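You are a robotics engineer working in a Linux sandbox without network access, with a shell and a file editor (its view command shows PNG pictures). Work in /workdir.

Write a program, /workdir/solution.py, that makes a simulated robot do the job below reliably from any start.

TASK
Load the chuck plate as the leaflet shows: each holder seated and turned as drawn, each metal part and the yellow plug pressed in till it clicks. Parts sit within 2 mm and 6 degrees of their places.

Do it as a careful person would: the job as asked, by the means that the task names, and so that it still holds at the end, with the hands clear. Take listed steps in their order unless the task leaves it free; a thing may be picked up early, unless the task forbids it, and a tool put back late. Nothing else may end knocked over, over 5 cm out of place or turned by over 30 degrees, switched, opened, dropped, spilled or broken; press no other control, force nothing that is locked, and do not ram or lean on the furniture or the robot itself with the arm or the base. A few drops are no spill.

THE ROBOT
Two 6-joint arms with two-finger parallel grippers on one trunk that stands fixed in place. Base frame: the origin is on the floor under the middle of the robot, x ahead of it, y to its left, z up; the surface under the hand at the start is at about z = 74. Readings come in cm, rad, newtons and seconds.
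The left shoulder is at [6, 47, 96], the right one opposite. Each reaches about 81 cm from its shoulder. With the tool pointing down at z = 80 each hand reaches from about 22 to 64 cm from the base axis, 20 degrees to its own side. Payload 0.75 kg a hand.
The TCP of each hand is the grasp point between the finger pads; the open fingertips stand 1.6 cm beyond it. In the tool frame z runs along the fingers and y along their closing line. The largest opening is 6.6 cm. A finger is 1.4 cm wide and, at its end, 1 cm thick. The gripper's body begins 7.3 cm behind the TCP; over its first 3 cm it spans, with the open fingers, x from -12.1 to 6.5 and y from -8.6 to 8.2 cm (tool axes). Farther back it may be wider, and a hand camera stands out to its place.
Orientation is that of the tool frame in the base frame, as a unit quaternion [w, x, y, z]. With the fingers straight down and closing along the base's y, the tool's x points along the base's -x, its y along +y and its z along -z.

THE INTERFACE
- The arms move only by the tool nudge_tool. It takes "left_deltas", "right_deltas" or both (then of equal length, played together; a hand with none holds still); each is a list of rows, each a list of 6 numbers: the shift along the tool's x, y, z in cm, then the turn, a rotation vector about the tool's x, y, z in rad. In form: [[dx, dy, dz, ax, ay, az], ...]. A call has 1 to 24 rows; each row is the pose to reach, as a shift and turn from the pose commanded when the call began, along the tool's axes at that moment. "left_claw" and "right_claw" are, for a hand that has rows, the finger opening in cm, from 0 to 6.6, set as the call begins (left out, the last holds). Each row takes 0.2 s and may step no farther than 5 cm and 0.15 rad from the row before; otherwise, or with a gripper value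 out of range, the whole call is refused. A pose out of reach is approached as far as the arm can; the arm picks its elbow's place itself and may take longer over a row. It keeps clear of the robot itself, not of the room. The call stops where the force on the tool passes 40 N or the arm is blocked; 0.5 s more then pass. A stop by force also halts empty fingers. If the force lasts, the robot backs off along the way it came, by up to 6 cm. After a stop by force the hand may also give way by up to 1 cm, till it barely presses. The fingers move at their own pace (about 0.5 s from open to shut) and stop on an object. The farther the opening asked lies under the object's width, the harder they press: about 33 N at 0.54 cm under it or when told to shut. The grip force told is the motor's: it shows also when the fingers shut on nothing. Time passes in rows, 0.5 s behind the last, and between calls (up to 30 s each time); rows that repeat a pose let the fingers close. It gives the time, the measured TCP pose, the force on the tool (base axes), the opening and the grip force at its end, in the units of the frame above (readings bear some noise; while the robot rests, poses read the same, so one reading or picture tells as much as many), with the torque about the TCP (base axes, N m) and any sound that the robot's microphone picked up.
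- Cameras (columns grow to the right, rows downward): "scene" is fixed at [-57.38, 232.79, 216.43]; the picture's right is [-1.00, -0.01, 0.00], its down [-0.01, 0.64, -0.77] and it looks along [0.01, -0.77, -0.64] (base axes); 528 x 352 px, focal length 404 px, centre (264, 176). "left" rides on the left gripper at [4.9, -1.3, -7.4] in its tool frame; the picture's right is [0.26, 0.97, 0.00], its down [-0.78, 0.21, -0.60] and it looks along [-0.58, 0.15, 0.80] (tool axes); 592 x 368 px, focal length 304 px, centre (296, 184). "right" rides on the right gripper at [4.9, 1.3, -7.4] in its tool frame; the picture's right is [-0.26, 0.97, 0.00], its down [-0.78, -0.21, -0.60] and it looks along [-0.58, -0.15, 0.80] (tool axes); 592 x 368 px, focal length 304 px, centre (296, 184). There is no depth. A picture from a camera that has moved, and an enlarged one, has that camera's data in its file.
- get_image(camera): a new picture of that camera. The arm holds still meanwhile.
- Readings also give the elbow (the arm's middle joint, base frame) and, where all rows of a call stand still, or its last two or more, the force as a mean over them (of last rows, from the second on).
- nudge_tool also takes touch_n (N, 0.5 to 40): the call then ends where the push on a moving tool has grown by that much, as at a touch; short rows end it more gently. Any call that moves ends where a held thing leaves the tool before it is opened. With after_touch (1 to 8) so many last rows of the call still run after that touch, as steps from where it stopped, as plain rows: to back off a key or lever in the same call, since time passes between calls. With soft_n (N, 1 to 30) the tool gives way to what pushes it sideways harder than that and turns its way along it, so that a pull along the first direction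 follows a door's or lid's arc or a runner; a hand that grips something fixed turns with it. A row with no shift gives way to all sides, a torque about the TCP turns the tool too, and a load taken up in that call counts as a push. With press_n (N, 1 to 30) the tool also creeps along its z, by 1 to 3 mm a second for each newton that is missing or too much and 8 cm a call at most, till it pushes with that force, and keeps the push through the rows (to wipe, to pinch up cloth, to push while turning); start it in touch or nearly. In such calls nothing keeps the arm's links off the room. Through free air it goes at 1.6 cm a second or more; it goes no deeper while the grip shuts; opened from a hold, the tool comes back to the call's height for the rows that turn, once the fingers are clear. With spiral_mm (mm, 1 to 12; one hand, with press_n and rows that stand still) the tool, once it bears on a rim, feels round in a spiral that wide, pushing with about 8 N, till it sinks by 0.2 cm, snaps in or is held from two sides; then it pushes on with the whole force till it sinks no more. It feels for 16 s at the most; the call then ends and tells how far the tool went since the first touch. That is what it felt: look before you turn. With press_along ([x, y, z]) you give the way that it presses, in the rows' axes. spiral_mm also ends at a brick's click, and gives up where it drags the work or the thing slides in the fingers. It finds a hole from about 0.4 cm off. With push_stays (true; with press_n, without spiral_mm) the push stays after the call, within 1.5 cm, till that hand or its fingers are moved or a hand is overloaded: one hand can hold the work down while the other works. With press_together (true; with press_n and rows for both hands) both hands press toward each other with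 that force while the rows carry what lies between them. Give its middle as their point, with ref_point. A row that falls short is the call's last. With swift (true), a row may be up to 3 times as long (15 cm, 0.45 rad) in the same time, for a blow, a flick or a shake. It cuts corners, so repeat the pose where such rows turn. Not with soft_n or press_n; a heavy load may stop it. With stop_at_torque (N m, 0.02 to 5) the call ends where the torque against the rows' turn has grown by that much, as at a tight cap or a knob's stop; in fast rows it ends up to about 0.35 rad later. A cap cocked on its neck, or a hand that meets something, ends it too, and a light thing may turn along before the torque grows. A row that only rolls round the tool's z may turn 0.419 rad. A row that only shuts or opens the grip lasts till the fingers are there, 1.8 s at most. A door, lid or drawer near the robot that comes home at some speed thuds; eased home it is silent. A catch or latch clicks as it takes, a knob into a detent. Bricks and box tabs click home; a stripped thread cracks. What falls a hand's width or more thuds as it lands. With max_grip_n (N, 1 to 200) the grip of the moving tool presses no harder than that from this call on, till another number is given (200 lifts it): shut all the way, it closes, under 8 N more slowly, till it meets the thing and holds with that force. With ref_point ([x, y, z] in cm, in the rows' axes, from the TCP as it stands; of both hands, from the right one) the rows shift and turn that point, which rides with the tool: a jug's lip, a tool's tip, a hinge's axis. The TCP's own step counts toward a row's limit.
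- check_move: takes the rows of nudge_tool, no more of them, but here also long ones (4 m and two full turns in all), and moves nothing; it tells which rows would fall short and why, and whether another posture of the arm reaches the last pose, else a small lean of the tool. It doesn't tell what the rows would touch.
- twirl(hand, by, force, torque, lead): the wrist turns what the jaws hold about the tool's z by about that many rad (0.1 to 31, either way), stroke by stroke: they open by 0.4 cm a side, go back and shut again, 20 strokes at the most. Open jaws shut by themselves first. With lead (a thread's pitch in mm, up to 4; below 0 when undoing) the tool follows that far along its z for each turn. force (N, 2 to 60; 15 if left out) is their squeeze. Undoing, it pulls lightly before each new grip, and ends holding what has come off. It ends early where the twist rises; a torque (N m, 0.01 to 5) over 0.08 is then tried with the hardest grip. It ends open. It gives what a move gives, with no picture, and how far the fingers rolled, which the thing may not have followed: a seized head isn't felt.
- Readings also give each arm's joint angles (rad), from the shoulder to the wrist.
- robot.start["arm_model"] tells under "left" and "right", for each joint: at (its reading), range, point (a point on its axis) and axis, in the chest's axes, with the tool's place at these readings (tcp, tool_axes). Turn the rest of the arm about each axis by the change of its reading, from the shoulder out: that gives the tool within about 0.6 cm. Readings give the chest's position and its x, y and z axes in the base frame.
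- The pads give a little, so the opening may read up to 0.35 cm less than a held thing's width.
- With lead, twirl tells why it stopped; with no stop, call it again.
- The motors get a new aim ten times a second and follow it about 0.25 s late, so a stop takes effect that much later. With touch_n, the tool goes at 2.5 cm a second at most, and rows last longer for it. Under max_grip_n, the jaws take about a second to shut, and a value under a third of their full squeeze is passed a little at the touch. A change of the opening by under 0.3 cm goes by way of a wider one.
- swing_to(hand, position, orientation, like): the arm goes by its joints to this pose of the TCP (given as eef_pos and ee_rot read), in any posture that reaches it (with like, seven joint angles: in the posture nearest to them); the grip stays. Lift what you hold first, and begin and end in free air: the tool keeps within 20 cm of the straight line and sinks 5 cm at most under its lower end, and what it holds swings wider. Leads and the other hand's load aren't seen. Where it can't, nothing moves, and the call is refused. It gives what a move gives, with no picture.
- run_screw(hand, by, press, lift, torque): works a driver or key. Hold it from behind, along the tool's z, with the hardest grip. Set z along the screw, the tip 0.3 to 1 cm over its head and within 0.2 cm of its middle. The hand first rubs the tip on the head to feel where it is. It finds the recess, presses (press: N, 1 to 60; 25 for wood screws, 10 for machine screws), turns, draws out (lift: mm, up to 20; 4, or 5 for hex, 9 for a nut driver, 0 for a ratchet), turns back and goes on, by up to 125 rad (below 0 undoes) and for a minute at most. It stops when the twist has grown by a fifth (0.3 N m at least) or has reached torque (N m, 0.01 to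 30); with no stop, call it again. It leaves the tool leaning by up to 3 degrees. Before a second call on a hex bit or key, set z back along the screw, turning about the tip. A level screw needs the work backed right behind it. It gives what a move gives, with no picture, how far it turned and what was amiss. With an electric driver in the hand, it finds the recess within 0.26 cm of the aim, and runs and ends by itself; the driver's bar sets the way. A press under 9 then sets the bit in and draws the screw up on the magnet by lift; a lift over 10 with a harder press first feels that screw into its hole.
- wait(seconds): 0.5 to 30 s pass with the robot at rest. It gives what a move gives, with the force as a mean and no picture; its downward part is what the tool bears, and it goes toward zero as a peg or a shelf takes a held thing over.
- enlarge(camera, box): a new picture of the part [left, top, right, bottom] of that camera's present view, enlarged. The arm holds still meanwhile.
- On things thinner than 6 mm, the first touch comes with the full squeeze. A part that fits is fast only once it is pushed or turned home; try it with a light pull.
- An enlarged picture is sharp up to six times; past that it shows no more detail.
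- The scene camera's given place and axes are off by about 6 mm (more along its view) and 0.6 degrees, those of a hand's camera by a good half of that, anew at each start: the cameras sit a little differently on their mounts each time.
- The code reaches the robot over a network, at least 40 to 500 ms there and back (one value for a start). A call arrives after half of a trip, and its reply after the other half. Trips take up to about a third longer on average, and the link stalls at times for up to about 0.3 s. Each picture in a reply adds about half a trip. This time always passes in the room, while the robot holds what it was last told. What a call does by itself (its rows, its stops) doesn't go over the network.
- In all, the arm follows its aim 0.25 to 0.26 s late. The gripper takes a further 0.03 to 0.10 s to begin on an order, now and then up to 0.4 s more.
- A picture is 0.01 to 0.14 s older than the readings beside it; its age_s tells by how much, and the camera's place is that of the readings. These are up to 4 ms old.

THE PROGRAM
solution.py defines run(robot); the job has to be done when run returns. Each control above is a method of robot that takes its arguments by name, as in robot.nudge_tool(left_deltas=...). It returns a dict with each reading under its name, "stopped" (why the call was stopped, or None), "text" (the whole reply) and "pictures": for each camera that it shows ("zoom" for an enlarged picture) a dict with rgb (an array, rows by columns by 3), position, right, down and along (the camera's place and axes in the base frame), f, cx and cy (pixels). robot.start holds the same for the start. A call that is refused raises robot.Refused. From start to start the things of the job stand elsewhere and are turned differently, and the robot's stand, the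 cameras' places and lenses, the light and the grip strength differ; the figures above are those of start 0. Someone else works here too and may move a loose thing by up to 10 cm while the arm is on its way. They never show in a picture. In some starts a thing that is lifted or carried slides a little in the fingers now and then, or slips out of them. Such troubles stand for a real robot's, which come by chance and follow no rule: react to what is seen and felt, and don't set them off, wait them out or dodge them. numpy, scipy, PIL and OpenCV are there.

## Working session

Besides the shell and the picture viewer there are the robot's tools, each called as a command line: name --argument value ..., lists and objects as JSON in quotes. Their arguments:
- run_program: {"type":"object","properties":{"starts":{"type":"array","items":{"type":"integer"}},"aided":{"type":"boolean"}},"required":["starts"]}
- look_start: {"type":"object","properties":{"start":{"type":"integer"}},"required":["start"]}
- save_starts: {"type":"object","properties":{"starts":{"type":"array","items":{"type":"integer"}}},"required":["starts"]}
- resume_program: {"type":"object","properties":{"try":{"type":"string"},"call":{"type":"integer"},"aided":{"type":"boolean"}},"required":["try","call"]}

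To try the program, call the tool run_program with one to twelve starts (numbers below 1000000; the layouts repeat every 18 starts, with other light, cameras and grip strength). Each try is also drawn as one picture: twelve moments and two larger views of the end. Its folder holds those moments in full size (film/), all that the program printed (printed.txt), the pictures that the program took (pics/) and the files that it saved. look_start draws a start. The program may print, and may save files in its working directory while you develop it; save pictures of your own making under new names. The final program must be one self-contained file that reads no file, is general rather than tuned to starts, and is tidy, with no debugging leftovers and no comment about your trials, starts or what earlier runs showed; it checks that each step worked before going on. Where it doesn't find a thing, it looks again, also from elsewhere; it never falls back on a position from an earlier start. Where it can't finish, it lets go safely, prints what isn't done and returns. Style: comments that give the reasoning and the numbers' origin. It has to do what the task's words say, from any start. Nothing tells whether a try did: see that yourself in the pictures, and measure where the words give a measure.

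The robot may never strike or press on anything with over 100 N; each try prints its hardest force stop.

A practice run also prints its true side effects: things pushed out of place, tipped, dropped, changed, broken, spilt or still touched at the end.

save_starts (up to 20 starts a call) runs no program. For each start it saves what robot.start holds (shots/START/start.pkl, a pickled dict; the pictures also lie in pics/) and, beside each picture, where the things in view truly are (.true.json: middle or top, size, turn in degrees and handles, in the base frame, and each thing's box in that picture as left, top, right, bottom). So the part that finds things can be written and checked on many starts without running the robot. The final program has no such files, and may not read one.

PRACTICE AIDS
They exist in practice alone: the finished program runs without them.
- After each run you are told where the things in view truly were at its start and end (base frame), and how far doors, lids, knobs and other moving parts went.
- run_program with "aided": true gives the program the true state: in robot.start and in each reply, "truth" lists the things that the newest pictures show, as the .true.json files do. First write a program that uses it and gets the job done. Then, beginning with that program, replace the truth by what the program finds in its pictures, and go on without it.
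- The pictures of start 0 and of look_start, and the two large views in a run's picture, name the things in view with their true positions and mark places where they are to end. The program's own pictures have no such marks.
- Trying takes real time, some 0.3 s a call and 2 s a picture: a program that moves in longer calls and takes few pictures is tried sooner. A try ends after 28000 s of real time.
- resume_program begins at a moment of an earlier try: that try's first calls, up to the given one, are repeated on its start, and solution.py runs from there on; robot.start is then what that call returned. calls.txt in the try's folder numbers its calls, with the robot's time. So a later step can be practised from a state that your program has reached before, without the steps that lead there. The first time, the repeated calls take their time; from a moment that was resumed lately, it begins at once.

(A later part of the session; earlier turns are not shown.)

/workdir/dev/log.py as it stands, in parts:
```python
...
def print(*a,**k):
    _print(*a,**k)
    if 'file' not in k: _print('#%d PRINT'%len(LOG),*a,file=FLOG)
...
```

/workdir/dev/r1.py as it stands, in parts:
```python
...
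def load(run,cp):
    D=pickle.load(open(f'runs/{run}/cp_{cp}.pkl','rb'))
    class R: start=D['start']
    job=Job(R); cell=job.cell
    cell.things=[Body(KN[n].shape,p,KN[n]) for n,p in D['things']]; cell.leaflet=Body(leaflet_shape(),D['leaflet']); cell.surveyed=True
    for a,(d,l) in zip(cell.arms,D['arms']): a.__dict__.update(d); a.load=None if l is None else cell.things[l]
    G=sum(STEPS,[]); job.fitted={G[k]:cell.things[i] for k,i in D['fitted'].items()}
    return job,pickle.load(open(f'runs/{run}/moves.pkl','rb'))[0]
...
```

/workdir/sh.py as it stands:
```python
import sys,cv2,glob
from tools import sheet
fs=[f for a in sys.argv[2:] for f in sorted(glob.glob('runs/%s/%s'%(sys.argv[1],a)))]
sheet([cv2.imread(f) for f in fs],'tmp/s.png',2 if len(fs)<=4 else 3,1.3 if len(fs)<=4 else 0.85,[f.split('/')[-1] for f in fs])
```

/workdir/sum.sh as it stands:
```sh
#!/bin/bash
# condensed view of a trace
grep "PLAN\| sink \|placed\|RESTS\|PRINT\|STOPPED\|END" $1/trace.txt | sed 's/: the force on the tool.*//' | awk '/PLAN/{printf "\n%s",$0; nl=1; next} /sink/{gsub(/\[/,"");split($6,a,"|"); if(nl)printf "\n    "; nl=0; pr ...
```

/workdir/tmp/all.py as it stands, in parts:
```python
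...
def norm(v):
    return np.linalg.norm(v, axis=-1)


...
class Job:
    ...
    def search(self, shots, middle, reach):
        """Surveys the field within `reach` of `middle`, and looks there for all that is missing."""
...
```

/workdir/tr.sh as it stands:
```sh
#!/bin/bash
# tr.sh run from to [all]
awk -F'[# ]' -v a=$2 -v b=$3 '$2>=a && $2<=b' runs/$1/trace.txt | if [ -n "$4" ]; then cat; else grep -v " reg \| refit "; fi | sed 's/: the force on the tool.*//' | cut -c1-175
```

```bash
cd /workdir && ./tr.sh 032_start34 107 170 | grep -v "route\| sink " | cut -c1-160; python sh.py 032_start34 'v11*' 'v12*' 'v13*' 'v14*' 'v15*' 'v16*'
```

```text
#107 RESTS [ 0.78 13.51  5.77] [ 0.01 -0.02  1.  ]
#107 CHECKPOINT cpu 216
#107 PLAN lder 45.0 [l1.6 MK[ 0.   0.  -2.7] 39>39 b1.02>0.61 e0.77>2.22@3,25L; l5.0 20>70 b0.85>0.84 e1.08>1.45@16,22U; l5.6 20>20 b0.87>0.92 e1.23>1.01@1,4]
#108    mv l 20 t418 q [0.59 1.23 1.07] off [-0.01 0.02 -0.00|-0.1 -0.0 0.4] F [-7. -0.  0.] b0.67 w 3.81 
#109    mv l 20 t423 q [0.62 1.16 0.97] off [0.06 -0.07 0.03|0.0 -0.2 -0.1] F [-13.  -0.  -2.] b0.69 w 3.81 
#110    mv l 20 t428 q [0.64 1.1  0.86] off [0.06 0.10 -0.01|0.1 -0.0 0.0] F [-11.  -1.   0.] b0.71 w 3.81 
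#111    mv l 7 t431 q [0.89 1.09 0.61] off [0.06 -0.05 0.23|-0.2 -0.1 -0.1] F [1. 0. 3.] b0.76 w 3.81 
#113    mv l 14 t437 q [1.02 0.95 0.62] off [-0.10 0.03 -0.02|0.4 0.1 0.0] F [-15.   1.   4.] b0.79 w 3.81 
#115    mv l 17 t442 q [1.13 0.79 0.66] off [-0.05 -0.01 -0.01|-0.0 0.1 -0.0] F [-17.  -0.   4.] b0.81 w 3.81 
#115 tool err [-0.05 0.02 -0.02|-0.0 -0.1 -0.1]
#116    mv l 1 t444 q [1.13 0.78 0.66] off [0.08 -0.01 0.09|-0.0 -0.3 -0.1] F [-7. -2. -0.] b0.81 w 1.77 [0. 0. 0.]
#117    mv l 13 t447 q [1.14 0.68 0.8 ] off [0.17 0.29 -0.80|0.2 0.1 0.6] F [ 3. -1. -9.] b1.02 w 1.77 
#118    mv l 13 t451 q [1.12 0.6  0.92] off [0.12 0.07 0.20|0.0 -0.6 -0.0] F [  6.   1. -12.] b1.02 w 1.72 
#119 in hand False 1.72 [-0.10 -0.06 0.05|11.2 -0.1 3.3]
#120    mv l 12 t470 q [1.11 0.6  0.92] off [0.12 -0.33 1.12|-0.6 -0.8 -0.4] F [10. -0. -1.] b1.02 w 1.71 
#121    mv l 12 t474 q [1.12 0.6  1.51] off [-0.09 0.03 0.07|0.2 0.1 0.2] F [-10.  -1.  -0.] b0.95 w 1.76 
#122    mv l 12 t477 q [1.12 0.61 2.08] off [-0.09 0.03 0.06|0.2 0.2 0.1] F [ 12.  -0. -10.] b0.89 w 1.76 
#123    mv l 21 t482 q [0.91 0.96 1.81] off [-0.03 -0.03 0.05|0.2 0.4 -0.3] F [25.  1. -8.] b0.84 w 1.76 
#124    mv l 21 t487 q [0.68 1.36 1.52] off [-0.21 0.02 0.02|0.1 0.4 -0.4] F [18. -1. -8.] b0.76 w 1.74 
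#125    mv l 21 t492 q [0.5  1.7  1.28] off [-0.59 0.23 -0.46|1.2 1.3 -0.7] F [ 11.   2. -11.] b0.69 w 1.77 
#126    mv l 21 t497 q [0.32 1.99 1.05] off [0.12 0.04 0.16|-0.6 -0.5 0.0] F [12.  1. -9.] b0.62 w 1.71 
#127    mv l 21 t502 q [0.16 2.27 0.84] off [0.06 -0.12 0.26|-0.4 -1.2 -0.4] F [ 12.   1. -11.] b0.55 w 1.71 
#128    mv l 10 t505 q [0.39 2.27 0.61] off [0.82 -0.03 0.97|-2.6 0.5 2.2] F [-1.  2. 10.] b0.59 w 1.75 
#130    mv l 8 t511 q [0.48 2.26 0.64] off [0.54 -0.24 0.41|-1.4 -0.3 0.8] F [2. 1. 4.] b0.60 w 1.76 
#131 hover err [0.54 -0.29 0.46|-1.3 -0.4 0.6] False
#132    mv l 3 t515 q [0.46 2.27 0.61] off [0.36 -0.09 0.53|-0.4 -0.4 0.8] F [ 9.  1. -8.] b0.60 w 1.76 
#133 hover err [0.39 -0.05 0.57|-0.4 -0.4 0.8] False
#134    mv l 3 t520 q [0.48 2.27 0.63] off [0.45 0.19 0.19|-0.9 0.4 1.4] F [5. 2. 7.] b0.60 w 1.77 
#135 hover err [0.47 0.27 0.16|-0.9 0.3 1.4] False
#136    mv l 3 t524 q [0.49 2.27 0.63] off [-0.19 -0.16 -0.16|-0.2 0.4 -0.2] F [-4. -1.  6.] b0.60 w 1.77 [0. 0. 0.]
#137    mv l 4 t526 q [0.5  2.27 0.64] off [-0.12 -0.15 0.01|-0.5 0.6 0.2] F [-2. -0.  8.] b0.60 w 1.77 [0. 0. 0.]
#138    mv l 2 t527 q [0.5  2.27 0.63] off [-0.21 -0.17 0.10|-0.0 0.0 -0.6] F [ 4. -1. -8.] b0.60 w 1.77 [0. 0. 0.]
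#139    mv l 2 t529 q [0.5  2.27 0.63] off [-0.15 -0.14 -0.16|0.1 0.2 -0.2] F [ 0. -2. 10.] b0.60 w 1.80 [-0. -0. -4.]
#140    mv l 2 t530 q [0.5  2.27 0.63] off [-0.22 -0.10 -0.18|0.2 0.4 -0.3] F [ 9. -1. -7.] b0.60 w 1.80 [-0. -0. -4.]
#141    mv l 2 t531 q [0.5  2.27 0.62] off [-0.22 -0.04 -0.19|0.6 0.5 -0.0] F [ 8. -1.  1.] b0.60 w 1.80 [-0. -0. -8.]
#142 placed False [-0.22 -0.04 -0.23|0.7 0.4 -0.1]
#143    mv l 2 t536 q [0.5  2.27 0.62] off [-0.02 -0.01 -0.03|0.2 0.0 0.0] F [-0. -0.  2.] b0.48 w 1.80 [0. 0. 0.]
#144    mv l 1 t537 q [0.5  2.27 0.61] off [-0.24 0.02 -0.22|1.0 -0.8 -1.4] F [3. 0. 4.] b0.48 w 3.76 [0. 0. 0.]
#145    mv l 13 t541 q [0.31 2.42 0.61] off [-0.53 0.08 -0.50|1.3 -0.2 -1.5] F [ 8. -1. -8.] b0.40 w 3.77 
#146 PRINT the holder is not where it was
#146 TROUBLE the holder is not where it was
#147    mv l 9 t545 q [-0.26  2.54  0.47] off [-0.13 -0.19 -0.16|1.2 0.1 -1.0] F [10. -1. -2.] b0.24 w 3.77 
#149    mv l 22 t553 q [0.26 1.46 1.13] off [-0.32 -0.31 -0.61|0.9 0.2 -0.6] F [-12.   0.  -4.] b0.54 w 3.77 
#151    mv l 22 t561 q [0.14 1.79 1.12] off [-0.17 -0.07 -0.18|0.3 -0.1 -0.5] F [11. -0. -1.] b0.45 w 3.77 
#154    mv l 18 t568 q [0.38 1.43 1.35] off [-0.12 -0.05 -0.27|0.6 0.2 -0.4] F [-12.  -0.  -2.] b0.57 w 3.77 
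#155    mv l 18 t573 q [0.63 1.05 1.59] off [-0.07 -0.04 -0.09|0.2 0.0 -0.2] F [-8.  0. -1.] b0.67 w 3.77 
#157 found [('holder', array([-2.2, 24. ,  2.5]), np.float64(0.01))]
#157 PLAN lder 18.8 [l5.6 MK[-1.4  0.   2.6] 25>64 b0.69>0.80 e1.76>1.65@16,22U; l5.6 20>20 b0.88>0.92 e1.19>1.01@1,4]
#158    mv l 14 t607 q [0.53 1.41 1.34] off [-0.11 -0.09 0.10|-0.1 -0.1 -0.1] F [13. -0. -2.] b0.61 w 6.59 
#159    mv l 14 t611 q [0.46 1.72 1.13] off [-0.09 -0.02 0.02|0.2 -0.1 0.0] F [13. -1. -3.] b0.55 w 6.59 
#161    mv l 8 t615 q [0.53 1.73 1.06] off [-0.02 0.07 -0.18|0.2 0.1 -0.0] F [-3. -0.  4.] b0.56 w 6.59 
#163    mv l 6 t618 q [0.57 1.74 1.01] off [-0.02 0.03 -0.01|0.3 -0.1 0.1] F [2. 0. 4.] b0.57 w 6.59 
#163 tool err [0.01 0.03 0.00|-0.3 -0.2 -0.0]
#164    mv l 1 t619 q [0.56 1.75 1.  ] off [-0.03 0.07 -0.01|-0.0 0.2 -0.3] F [14. -1. -8.] b0.57 w 5.62 [0. 0. 0.]
#165    mv l 13 t623 q [0.44 1.72 1.13] off [-0.02 0.07 -0.04|0.2 -0.1 -0.1] F [  1.   1. -12.] b0.67 w 5.58 
#166 in hand True 5.58 [0.12 0.03 0.07|0.2 2.3 -1.8]
#167    mv l 18 t630 q [0.3  1.68 1.23] off [0.03 0.00 0.00|-0.0 -0.1 -0.1] F [ 5.  1. -9.] b0.63 w 5.58 
#168   TEXT heard: thud, thud stopped in row 11 (left hand): the held thing left the tool; the commanded pose is now the measured one
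#168    mv l 18 t633 q [0.22 1.65 1.29] off [-6.29 -2.89 -10.70|27.6 2.0 -11.0] F [-2. -0.  3.] b0.62 w 0.00 
#168 PRINT the holder slipped out of the fingers
#168 PRINT the holder has not reached its place
#168 TROUBLE the holder has not reached its place
#169    mv l 8 t636 q [0.12 2.15 1.01] off [0.18 0.20 -0.25|0.7 -0.2 -0.1] F [10.  1. -2.] b0.40 w 0.00 
```

View /workdir/tmp/s.png

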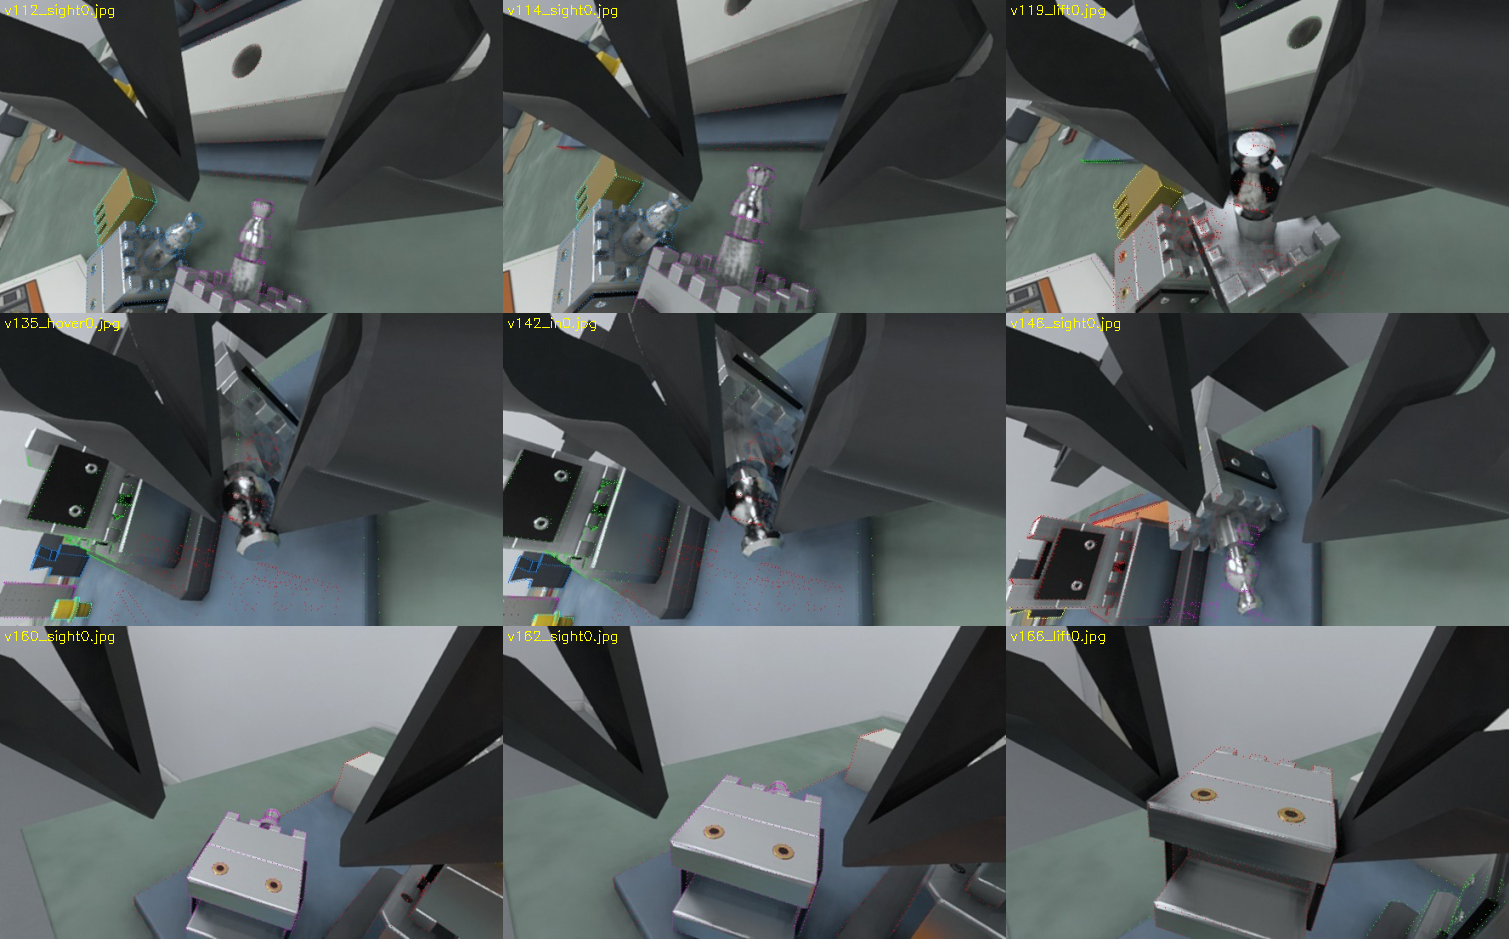

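```bash
cd /workdir && (./tr.sh 032_start34 251 259; ./tr.sh 032_start34 339 366;  ./tr.sh 032_start34 446 451) | grep -v "route" | cut -c1-165; python sh.py 032_start34 'v25[6-9]*' 'v34*' 'v35[0-7]*' 'v363*' 'v44[7-9]*' 'v45[01]*'
```

```text
#251 found []
#251 PLAN lder 27.1 [r5.5 MK[-2.  -1.9  2.2] 47>42 b1.00>0.60 e0.99>2.22@12,-20L; r5.0 40>50 b0.82>0.53 e1.19>2.25@1,-14]
#252    mv r 14 t1001 q [0.69 1.3  0.4 ] off [0.01 0.15 -0.06|-0.0 0.3 0.1] F [-1.  0.  4.] b0.72 w 6.61 
#253    mv r 4 t1002 q [0.81 1.31 0.27] off [-0.09 0.07 -0.11|0.0 0.2 0.3] F [-5. -1.  4.] b0.73 w 6.61 
#255    mv r 11 t1007 q [0.93 1.16 0.27] off [0.19 0.04 0.09|-0.1 -0.3 -0.1] F [-15.   0.   4.] b0.77 w 6.61 
#257    mv r 12 t1011 q [1.03 1.02 0.3 ] off [0.08 -0.05 0.04|0.1 -0.3 0.0] F [-18.   1.   5.] b0.79 w 6.61 
#257 tool err [-0.05 -0.10 -0.01|0.0 -0.3 -0.1]
#258    mv r 1 t1013 q [1.03 1.02 0.31] off [0.04 -0.00 0.05|-0.1 0.0 -0.0] F [-7.  0.  0.] b0.79 w 5.56 [0. 0. 0.]
#259   TEXT stopped in row 12 (right hand): the held thing left the tool; the commanded pose is now the measured one
#259    mv r 15 t1016 q [1.03 0.9  0.51] off [0.33 0.14 -0.33|0.6 -2.4 -0.7] F [13. -0. -1.] b1.01 w 0.00 
#259 PRINT the holder slipped out of the fingers
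#259 TROUBLE the holder slipped out of the fingers
#339    mv r 12 t1357 q [0.93 1.12 0.35] off [0.03 -0.03 0.02|0.1 0.1 0.2] F [-17.   1.   4.] b0.77 w 6.56 
#341    mv r 12 t1360 q [1.03 0.99 0.37] off [-0.02 -0.08 -0.04|-0.2 -0.0 -0.2] F [-19.   1.   4.] b0.79 w 6.56 
#341 tool err [0.07 -0.04 -0.02|0.2 0.1 -0.0]
#342    mv r 1 t1362 q [1.03 0.98 0.38] off [0.05 -0.05 -0.02|-0.1 -0.0 -0.1] F [-10.   1.   3.] b0.80 w 5.59 [0. 0. 0.]
#343    mv r 15 t1366 q [1.03 0.84 0.61] off [0.10 0.02 -0.07|0.1 -0.5 -0.1] F [-3.  1. -6.] b1.01 w 5.58 
#344    mv r 15 t1370 q [1.03 0.71 0.8 ] off [0.10 0.04 0.16|0.2 -0.2 -0.1] F [-9.  0. -8.] b1.01 w 5.58 
#345 in hand True 5.58 [0.33 -0.06 0.09|1.1 9.1 1.2]
#346    mv r 14 t1380 q [1.04 0.57 1.3 ] off [0.18 0.01 0.28|-0.0 -0.3 -0.3] F [ 8.  1. -4.] b0.98 w 5.58 
#347    mv r 9 t1382 q [1.03 0.57 1.81] off [-0.10 -0.05 0.67|0.4 0.1 0.3] F [-7.  0. -7.] b0.92 w 5.58 
#348    mv r 21 t1387 q [0.87 0.74 1.56] off [-0.08 -0.01 -0.30|-0.1 0.5 0.1] F [12.  1. -7.] b0.91 w 5.58 
#349    mv r 21 t1392 q [0.69 0.9  1.31] off [0.06 0.06 -0.17|-0.0 0.3 -0.2] F [25.  0. -2.] b0.88 w 5.58 
#350    mv r 21 t1398 q [0.48 1.59 0.78] off [0.02 0.01 -0.02|0.1 0.1 -0.1] F [18. -0. -8.] b0.75 w 5.58 
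#351    mv r 21 t1403 q [0.31 2.16 0.35] off [-0.01 0.04 -0.01|-0.2 -0.1 0.2] F [ 12.  -1. -10.] b0.59 w 5.58 
#353    mv r 18 t1408 q [0.34 2.21 0.4 ] off [0.08 -0.17 -0.05|-0.2 -0.1 -0.6] F [ 1. -0.  2.] b0.59 w 5.58 
#354    mv r 18 t1413 q [0.39 2.27 0.55] off [0.32 -0.01 0.53|0.0 -0.9 -0.3] F [-3. -0. 10.] b0.58 w 5.59 
#355 hover err [-0.36 0.02 -0.16|-1.0 16.9 -0.1] True
#356   TEXT stopped in row 16 (right hand)
#356    mv r 21 t1418 q [0.46 2.35 0.86] off [0.04 0.58 1.36|-1.9 3.4 1.8] F [-1. -0.  3.] b0.58 w 5.58 
#356 PRINT the right arm: stopped in row 16 (right hand)
#357 placed False [-0.97 0.49 1.30|-2.6 22.6 1.0]
#358   TEXT stopped in row 6 (right hand)
#358    mv r 14 t1421 q [0.47 2.36 0.93] off [-0.30 1.05 1.69|-3.3 7.6 2.5] F [-3.  0.  4.] b0.57 w 5.58 
#358 PRINT the right arm: stopped in row 6 (right hand)
#359 placed False [-1.22 1.21 2.29|-4.9 22.5 2.7]
#360   TEXT stopped in row 6 (right hand)
#360    mv r 14 t1424 q [0.47 2.38 1.01] off [-0.59 1.47 2.15|-4.4 7.1 3.4] F [-2.  1.  6.] b0.57 w 5.58 
#360 PRINT the right arm: stopped in row 6 (right hand)
#361 placed False [-1.54 2.00 3.29|-7.2 22.4 4.5]
#362   TEXT stopped in row 6 (right hand)
#362    mv r 14 t1427 q [0.48 2.38 1.07] off [-0.76 1.68 2.35|-5.4 8.0 3.7] F [-1.  1.  4.] b0.57 w 5.58 
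#362 PRINT the right arm: stopped in row 6 (right hand)
#363 placed False [-1.85 2.65 4.01|-9.5 22.2 5.6]
#363 PRINT the holder would not go into its place
#364    mv r 21 t1434 q [-0.11  2.38  1.66] off [0.31 -0.23 -0.24|-0.1 0.7 -0.7] F [  4.  -0. -10.] b0.39 w 5.58 
#365    mv r 16 t1438 q [0.   2.14 1.54] off [0.09 0.14 0.06|-0.1 -0.3 0.4] F [-9.  1. -4.] b0.45 w 5.58 
#366   TEXT heard: thud stopped in row 9 (right hand): the held thing left the tool; the commanded pose is now the measured one
#366    mv r 16 t1441 q [0.07 2.02 1.48] off [0.33 -1.29 6.48|-13.4 -28.3 1.7] F [11. -0. -1.] b0.49 w 0.01 
#366 PRINT the holder slipped out of the fingers
#366 PRINT the holder has not reached its place
#366 TROUBLE the holder has not reached its place
#447    mv r 8 t1799 q [0.29 2.27 0.38] off [-0.01 0.12 -0.03|-0.2 -0.1 0.1] F [-7.  2.  4.] b0.43 w 6.61 
#449    mv r 6 t1801 q [0.37 2.23 0.35] off [-0.05 0.08 -0.05|-0.1 0.0 0.0] F [-8.  1.  5.] b0.46 w 6.61 
#449 tool err [-0.09 -0.05 -0.01|-0.1 0.0 -0.1]
#450    mv r 1 t1803 q [0.37 2.22 0.34] off [0.09 0.08 -0.00|0.1 -0.1 0.3] F [-0.  2. -0.] b0.46 w 5.23 [0. 0. 0.]
#451   TEXT stopped in row 21 (right hand): the held thing left the tool; the commanded pose is now the measured one
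#451    mv r 21 t1809 q [0.19 2.19 0.42] off [0.33 -0.04 0.57|-0.2 -0.7 0.3] F [-1. -1. -1.] b0.55 w 0.00 
#451 PRINT the holder slipped out of the fingers
#451 TROUBLE the holder slipped out of the fingers
```

View /workdir/tmp/s.png

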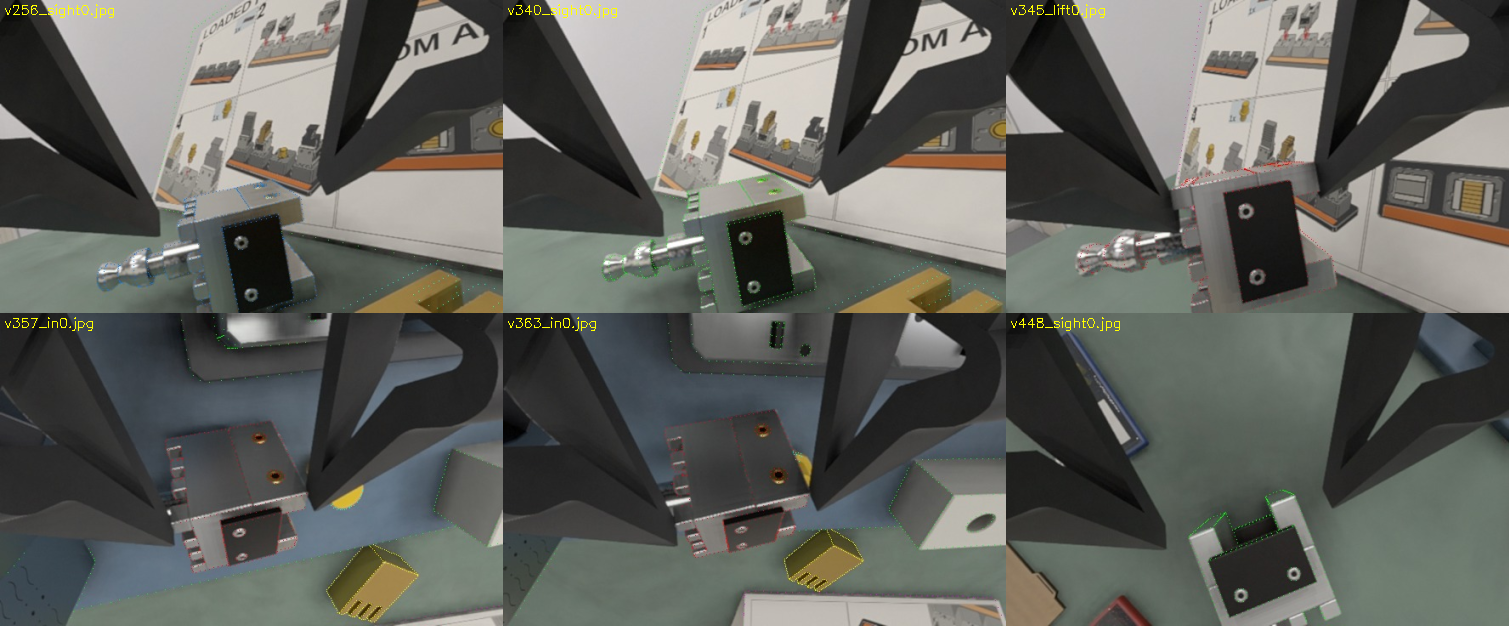

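```bash
cd /workdir && cat > dev/s1.py <<'E'
import glob,re,sys,numpy as np
for f in sorted(glob.glob('runs/03[0-9]*/trace.txt')):
    out=[]; plan=None; held=False; L=open(f).read().split('\n'); grip=None
    for i,l in enumerate(L):
        if ' PLAN ' in l:
            m=re.search(r'PLAN (\w+) \S+ \[(\w[\d.]+)( MK\[[^\]]*\])?',l); plan=m.group(1)+m.group(2)[1:]+('MK' if m.group(3) else ''); held=False; cur=[]
        if 'tool err' in l: grip=int(l.split()[0][1:])
        if ' in hand ' in l:
            v=[float(x) for x in re.findall(r'-?\d+\.\d+',l.split('[')[1])]; s=np.linalg.norm(v[:3]); held=True
            if s>0.3 or abs(v[4])>4 or 'False' in l: out.append('%s lift(%.1f,%.1f,%.0f°%s)'%(plan,v[0],v[2],v[4],' unseen'*('False' in l)))
        elif held and ' refit ' in l and not ' refit ' in L[i+1] :
            v=[float(x) for x in re.findall(r'-?\d+\.\d+',l.split('[')[1])]; s=np.linalg.norm(v[:3]); a=np.linalg.norm(v[3:])
            if s>0.35 or a>4: out.append('%s %s(%.1f,%.0f°)'%(plan,l.split()[0],s,a))
        if 'placed' in l: held=False
        if 'PRINT' in l and 'slipped' in l: out.append('%s SLIP+%d'%(plan,int(l.split()[0][1:])-grip)); held=False
    print(f.split('/')[1],'; '.join(out))
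E
python dev/s1.py
```

```text
030_start0 lder5.5MK SLIP+2; lder5.0 #241(0.7,2°); lock4.9 #335(0.6,4°); plug2.2 #401(0.2,4°)
030_start14 lder5.0 lift(0.3,0.2,0°); lder5.5MK lift(-0.1,0.7,0° unseen); lder5.5MK #123(2.0,25°); lder5.5MK #125(1.1,34°); lder5.5MK #127(1.0,29°); lder5.5MK #129(1.0,22°); lder5.5MK #135(1.2,40°); comb4.9MK lift(0.2,0.4,1°)
030_start2 lder5.6 #55(0.6,1°); lder5.6 #91(0.7,1°); lder5.0 SLIP+4; comb4.9 lift(-0.4,0.3,-2°)
030_start5 lder5.6 SLIP+2; lder5.0MK lift(0.1,0.3,3°); comb4.9MK lift(0.1,-0.3,-8°); lock4.9 #219(0.5,3°); lock4.9 SLIP+2; lock4.9 SLIP+2; unch4.9 SLIP+2
031_start22 lock2.5 lift(-0.1,-0.3,-3°)
031_start24 lder1.6MK lift(-0.6,0.9,-20°); lder1.6MK #125(0.8,23°); plug2.2 lift(-0.0,-0.0,5°); plug2.2 #268(0.4,9°)
031_start25 lder5.6 #105(0.6,2°); lder5.5MK #127(0.5,4°); lder5.0 #216(1.9,32°); lder5.0 #219(1.8,6°); lder5.0 SLIP+11; comb4.9 lift(0.2,0.5,1°); plug2.2 lift(-0.3,0.1,1°)
031_start26 lder5.0 SLIP+2; lder5.0 lift(0.3,-0.0,2°); lder5.0 #141(0.8,5°); comb4.9 lift(0.3,-0.3,0°)
032_start28 comb4.9MK lift(0.2,0.6,3°)
032_start30 lder5.0 #93(0.5,0°); lder5.0 #111(0.7,1°); comb4.9MK SLIP+3; comb4.9MK lift(0.1,0.5,7°); comb4.9 #303(0.6,5°)
032_start34 lder1.6MK lift(-0.1,0.1,-0° unseen); lder1.6MK #129(2.2,4°); lder1.6MK #131(3.5,8°); lder1.6MK #133(2.8,16°); lder1.6MK #135(2.4,14°); lder1.6MK #142(2.2,23°); lder5.6MK SLIP+5; lder5.5MK SLIP+2; lder5.5MK lift(0.3,0.1,9°); lder5.5MK #352(0.8,11°); lder5.5MK #355(0.9,18°); lder5.5MK #357(1.1,19°); lder5.5MK SLIP+25; lder5.0MK SLIP+2
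032_start42 lder1.6MK lift(-2.6,1.2,-68°); lder1.6MK #132(2.1,19°); plug2.2 lift(-0.0,-0.1,5°)
```

```bash
cd /workdir && grep "PLAN" runs/031_start25/trace.txt | sed -n 3,7p | cut -c1-170; ./tr.sh 031_start25 208 222 a | grep -v "route\| reg " | cut -c1-150;  ./tr.sh 032_start42 100 140 | grep "PLAN\|hand\|PRINT\|RESTS\|TEXT" | cut -c1-170; ls runs/031_start25/v21* runs/032_start42/v1[1-3]*
```

```text
#109 PLAN lder 34.6 [l5.5 MK[2.  2.  2.2] 33>32 b1.00>0.66 e0.88>1.88@3,25L; l5.0 30>60 b0.82>0.75 e1.15>1.84@16,22U; l5.0 20>20 b0.80>0.96 e1.46>0.79@1,-4U; r5.0 0>0 b0.
#138 PLAN lder 19.9 [l5.0 30>60 b0.82>0.75 e1.14>1.84@16,22U; l5.0 20>20 b0.81>0.96 e1.46>0.79@1,-4U; r5.0 0>0 b0.78>0.66 e1.42>1.75@1,-14]
#173 PLAN lder 11.3 [l5.0 20>20 b0.80>0.96 e1.46>0.79@1,-4U; r5.0 0>0 b0.78>0.66 e1.42>1.75@1,-14]
#204 PLAN lder 4.1 [r5.0 0>0 b0.78>0.66 e1.42>1.75@1,-14]
#235 PLAN lder 5.0 [l5.6 10>10 b0.86>0.86 e1.17>1.17@1,4]
#208 refit holder 0 0.90 57.75 [-0.01 -0.03 0.05|0.7 0.3 0.1]
#208 refit plug 0 1.00 0.00 [0.00 0.00 0.00|0.0 0.0 0.0]
#208 refit plug 9 1.00 0.00 [-0.14 0.09 -0.09|0.9 0.5 -4.2]
#208 refit brass comb 0 1.00 0.00 [0.00 0.00 0.00|0.0 0.0 0.0]
#208 refit brass comb 9 1.00 0.00 [0.20 -0.64 0.54|5.0 2.6 0.4]
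#208 refit dovetail punch 0 1.00 10.36 [0.07 0.01 -0.07|0.4 0.2 -0.3]
#208 refit holder 0 0.91 57.77 [-0.00 0.01 -0.03|0.0 0.2 0.1]
#208 refit holder 0 0.92 71.19 [0.03 -0.04 0.07|0.0 -0.4 0.3]
#208 refit holder 0 0.85 47.32 [0.01 0.00 -0.05|-1.0 0.1 0.2]
#208 refit slit block 0 1.00 2.23 [-0.01 -0.06 -0.00|-0.1 0.0 0.0]
#208 refit slit block 9 0.72 2.57 [-0.43 0.04 0.27|-0.0 7.1 0.6]
#209    mv r 8 t503 q [0.58 1.39 1.2 ] off [0.03 0.05 -0.04|-0.2 0.1 0.0] F [ 2. -0.  4.] b0.63 w 6.59 
#210 refit holder 0 0.89 60.23 [-0.00 -0.00 -0.02|-0.0 0.1 0.1]
#211    mv r 6 t505 q [0.61 1.42 1.14] off [0.04 0.14 0.04|0.2 0.0 -0.2] F [3. 0. 4.] b0.64 w 6.59 
#211 tool err [-0.14 -0.03 -0.03|-0.1 -0.2 0.2]
#212    mv r 1 t506 q [0.61 1.43 1.13] off [0.01 0.05 -0.06|0.3 -0.2 0.2] F [12. -0. -1.] b0.63 w 5.01 [0. 0. 0.]
#213    mv r 13 t510 q [0.53 1.36 1.28] off [0.01 -0.08 0.02|-0.0 -0.3 -0.0] F [  3.  -0. -11.] b0.76 w 5.01 
#214 refit holder 0 0.78 63.44 [0.01 -0.07 -0.03|-0.6 0.1 0.1]
#214 in hand True 5.01 [0.13 -0.01 -0.04|-0.1 0.8 -0.1]
#215    mv r 6 t512 q [0.31 1.67 1.18] off [0.01 0.19 0.03|0.3 0.0 0.1] F [14.  0. -5.] b0.64 w 4.98 
#216 refit holder 0 0.23 68.96 [0.04 -0.10 -0.07|-1.5 -0.6 -0.3]
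#216 refit holder 4 0.39 62.48 [-0.08 -0.58 0.61|11.4 -1.0 2.8]
#216 refit holder 25 0.69 50.28 [-0.23 -0.73 -1.74|31.3 6.1 0.9]
#217    mv r 18 t518 q [0.46 1.48 1.41] off [0.01 -0.11 -0.02|-0.2 0.2 -0.1] F [-12.  -0.  -4.] b0.70 w 4.98 
#218    mv r 18 t523 q [0.65 1.25 1.68] off [-0.13 0.01 0.20|-0.3 0.2 0.2] F [-15.   0.  -2.] b0.76 w 4.95 
#219 refit holder 0 0.42 44.83 [0.04 0.20 -0.14|2.1 -0.2 0.4]
#219 refit holder 4 0.38 44.10 [0.06 0.64 -0.03|10.4 -4.9 -4.5]
#219 refit holder 25 0.51 55.39 [0.50 0.30 -3.23|0.9 -5.4 0.6]
#219 refit holder 0 0.37 61.32 [-0.04 0.03 0.16|0.9 0.3 0.2]
#219 refit holder 4 0.84 63.02 [0.35 0.71 -1.61|3.5 -4.8 -2.5]
#219 hover err [0.59 5.17 -1.53|32.6 -4.9 2.0] True
#220    mv r 18 t529 q [0.8  1.04 1.94] off [-0.09 -0.12 -0.01|-0.2 0.0 0.0] F [-17.  -1.  -3.] b0.81 w 4.95 
#221    mv r 18 t534 q [0.94 0.85 2.13] off [-0.11 -0.02 0.00|-0.2 -0.1 -0.0] F [-17.  -0.  -3.] b0.84 w 4.95 
#222   TEXT right hand out of reach, approached as far as the arm can: row 11 (row 11: joint 5 at its end (1 is at the shoulder); short by 0.4 cm and 
#222    mv r 18 t537 q [0.98 0.8  2.19] off [-0.07 -0.35 0.04|3.1 -0.8 0.1] F [-14.  -1.  -1.] b0.84 w 0.01 
#222 PRINT the holder slipped out of the fingers
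#222 TROUBLE the holder slipped out of the fingers
#107 RESTS [0.89 4.52 5.7 ] [ 0.   -0.03  1.  ]
#107 PLAN lder 42.6 [l1.6 MK[ 0.   0.  -2.9] 34>35 b1.01>0.71 e0.79>1.54@-3,25L; l5.6 30>60 b0.46>0.74 e2.46>1.81@16,22U; l5.0 20>20 b0.79>0.93 e1.49>0.96@1,-14]
#117 in hand True 1.71 [-2.63 0.02 1.21|2.2 -67.7 9.1]
#132 PRINT the holder is not where it was
runs/031_start25/v210_sight0.jpg
runs/031_start25/v214_lift0.jpg
runs/032_start42/v110_sight0.jpg
runs/032_start42/v112_sight0.jpg
runs/032_start42/v117_lift0.jpg
runs/032_start42/v132_sight0.jpg
```

```bash
cd /workdir && for d in runs/03[0-2]*; do echo $d $(grep -c "hover err.*True" $d/trace.txt) $(grep "hover err.*False" $d/trace.txt | cut -d' ' -f1 | tr '\n' ' '); done; ./sum.sh runs/032_start42 | grep -v "^    0:\|placed" | cut -c1-180 | sed -n 5,16p; grep -h "found" runs/032_start42/trace.txt | cut -c1-200; python - <<'E'
import pickle,numpy as np
M=pickle.load(open('runs/032_start30/moves.pkl','rb'))[0]
print(M[0].keys())
E
sed -n 1,12p runs/032_start30/calls.txt | cut -c1-200; grep -h "END" runs/032*/trace.txt
```

```text
runs/030_start0 14
runs/030_start14 14 #125 #127 #129
runs/030_start2 21
runs/030_start5 13
runs/031_start22 54
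runs/031_start24 8
runs/031_start25 17
runs/031_start26 33
runs/032_start28 15
runs/032_start30 20
runs/032_start34 9 #131 #133 #135
runs/032_start42 12
   #107 RESTS [0.89 4.52 5.7 ] [ 0.   -0.03  1.  ]
#107 PLAN lder 42.6 [l1.6 MK[ 0.   0.  -2.9] 34>35 b1.01>0.71 e0.79>1.54@-3,25L; l5.6 30>60 b0.46>0.74 e2.46>1.81@16,22U; l5.0 20>20 b0.79>0.93 e1.49>0.96@1,-14]
   #132 PRINT the holder is not where it was
#144 PLAN lder 12.1 [l5.0 30>60 b0.62>0.72 e1.96>1.93@16,22U; l5.0 20>20 b0.78>0.93 e1.55>0.96@1,-14]
   #149 PRINT the holder is not where it was
#162 PLAN lder 12.2 [l5.0 30>60 b0.55>0.72 e2.10>1.94@16,22U; l5.0 20>20 b0.78>0.93 e1.55>0.96@1,-14]
   #196 RESTS [15.88 22.47  5.36] [ 0. -0.  1.]
#196 PLAN lder 5.1 [l5.0 20>20 b0.78>0.93 e1.55>0.96@1,-14]
   #230 RESTS [  0.79 -13.55   5.76] [-0.   -0.01  1.  ]
#230 PLAN comb 16.0 [r2.5 0>0 b0.72>0.82 e1.92>1.68@-6,-23U; l4.9 40>40 b1.12>0.78 e1.11>1.86@1,4]
   #256 RESTS [ -5.65 -22.99   3.38] [ 0.01 -0.01  1.  ]
#256 PLAN lock 17.3 [r4.9 19>20 b0.83>0.97 e1.37>0.85@9,-11U; l2.5 30>30 b0.96>0.59 e1.02>1.92@1,14]
#38 found [('brass comb', array([ -8. , -28.2,   3.3]), np.float64(1.0)), ('holder', array([25. , 22.7,  3.9]), np.float64(1.0)), ('holder', array([27.5,  2.2,  1.5]), np.float64(-0.01)), ('holder', a
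#144 found [('holder', array([ 2.7, 38.4,  1.9]), np.float64(-0.01))]
#162 found [('holder', array([-3.2, 34.4,  1.9]), np.float64(-0.0))]
dict_keys(['n', 'side', 'q', 'wanted', 'ways', 'force', 'push', 'cmd', 'load', 'stop', 'F', 'doubt'])
1 4.0 s nudge_tool
2 8.1 s nudge_tool
3 12.1 s nudge_tool
4 12.4 s get_image
5 19.9 s nudge_tool
6 24.3 s nudge_tool
7 24.6 s get_image
8 29.4 s nudge_tool
9 33.2 s nudge_tool
10 33.5 s get_image
11 39.7 s nudge_tool
12 40.0 s get_image
#338 END cpu 257
#432 END cpu 375
#665 END cpu 1368
#431 END cpu 204
```

```bash
cd /workdir; ls; wc -l src/*.py; cat build.sh
```

```text
build.sh
dev
pics
runs
sh.py
shots
solution.py
src
start0
sum.sh
tmp
tools.py
tr.sh
    85 src/a_geom.py
   348 src/b_shapes.py
   294 src/c_arm.py
   214 src/d_vision.py
   251 src/e_search.py
   405 src/f_cell.py
   228 src/g_plan.py
   410 src/h_job.py
  2235 total
#!/bin/bash
# usage: build.sh [extra files appended]  -> solution.py
cat src/*.py "$@" > solution.py
```

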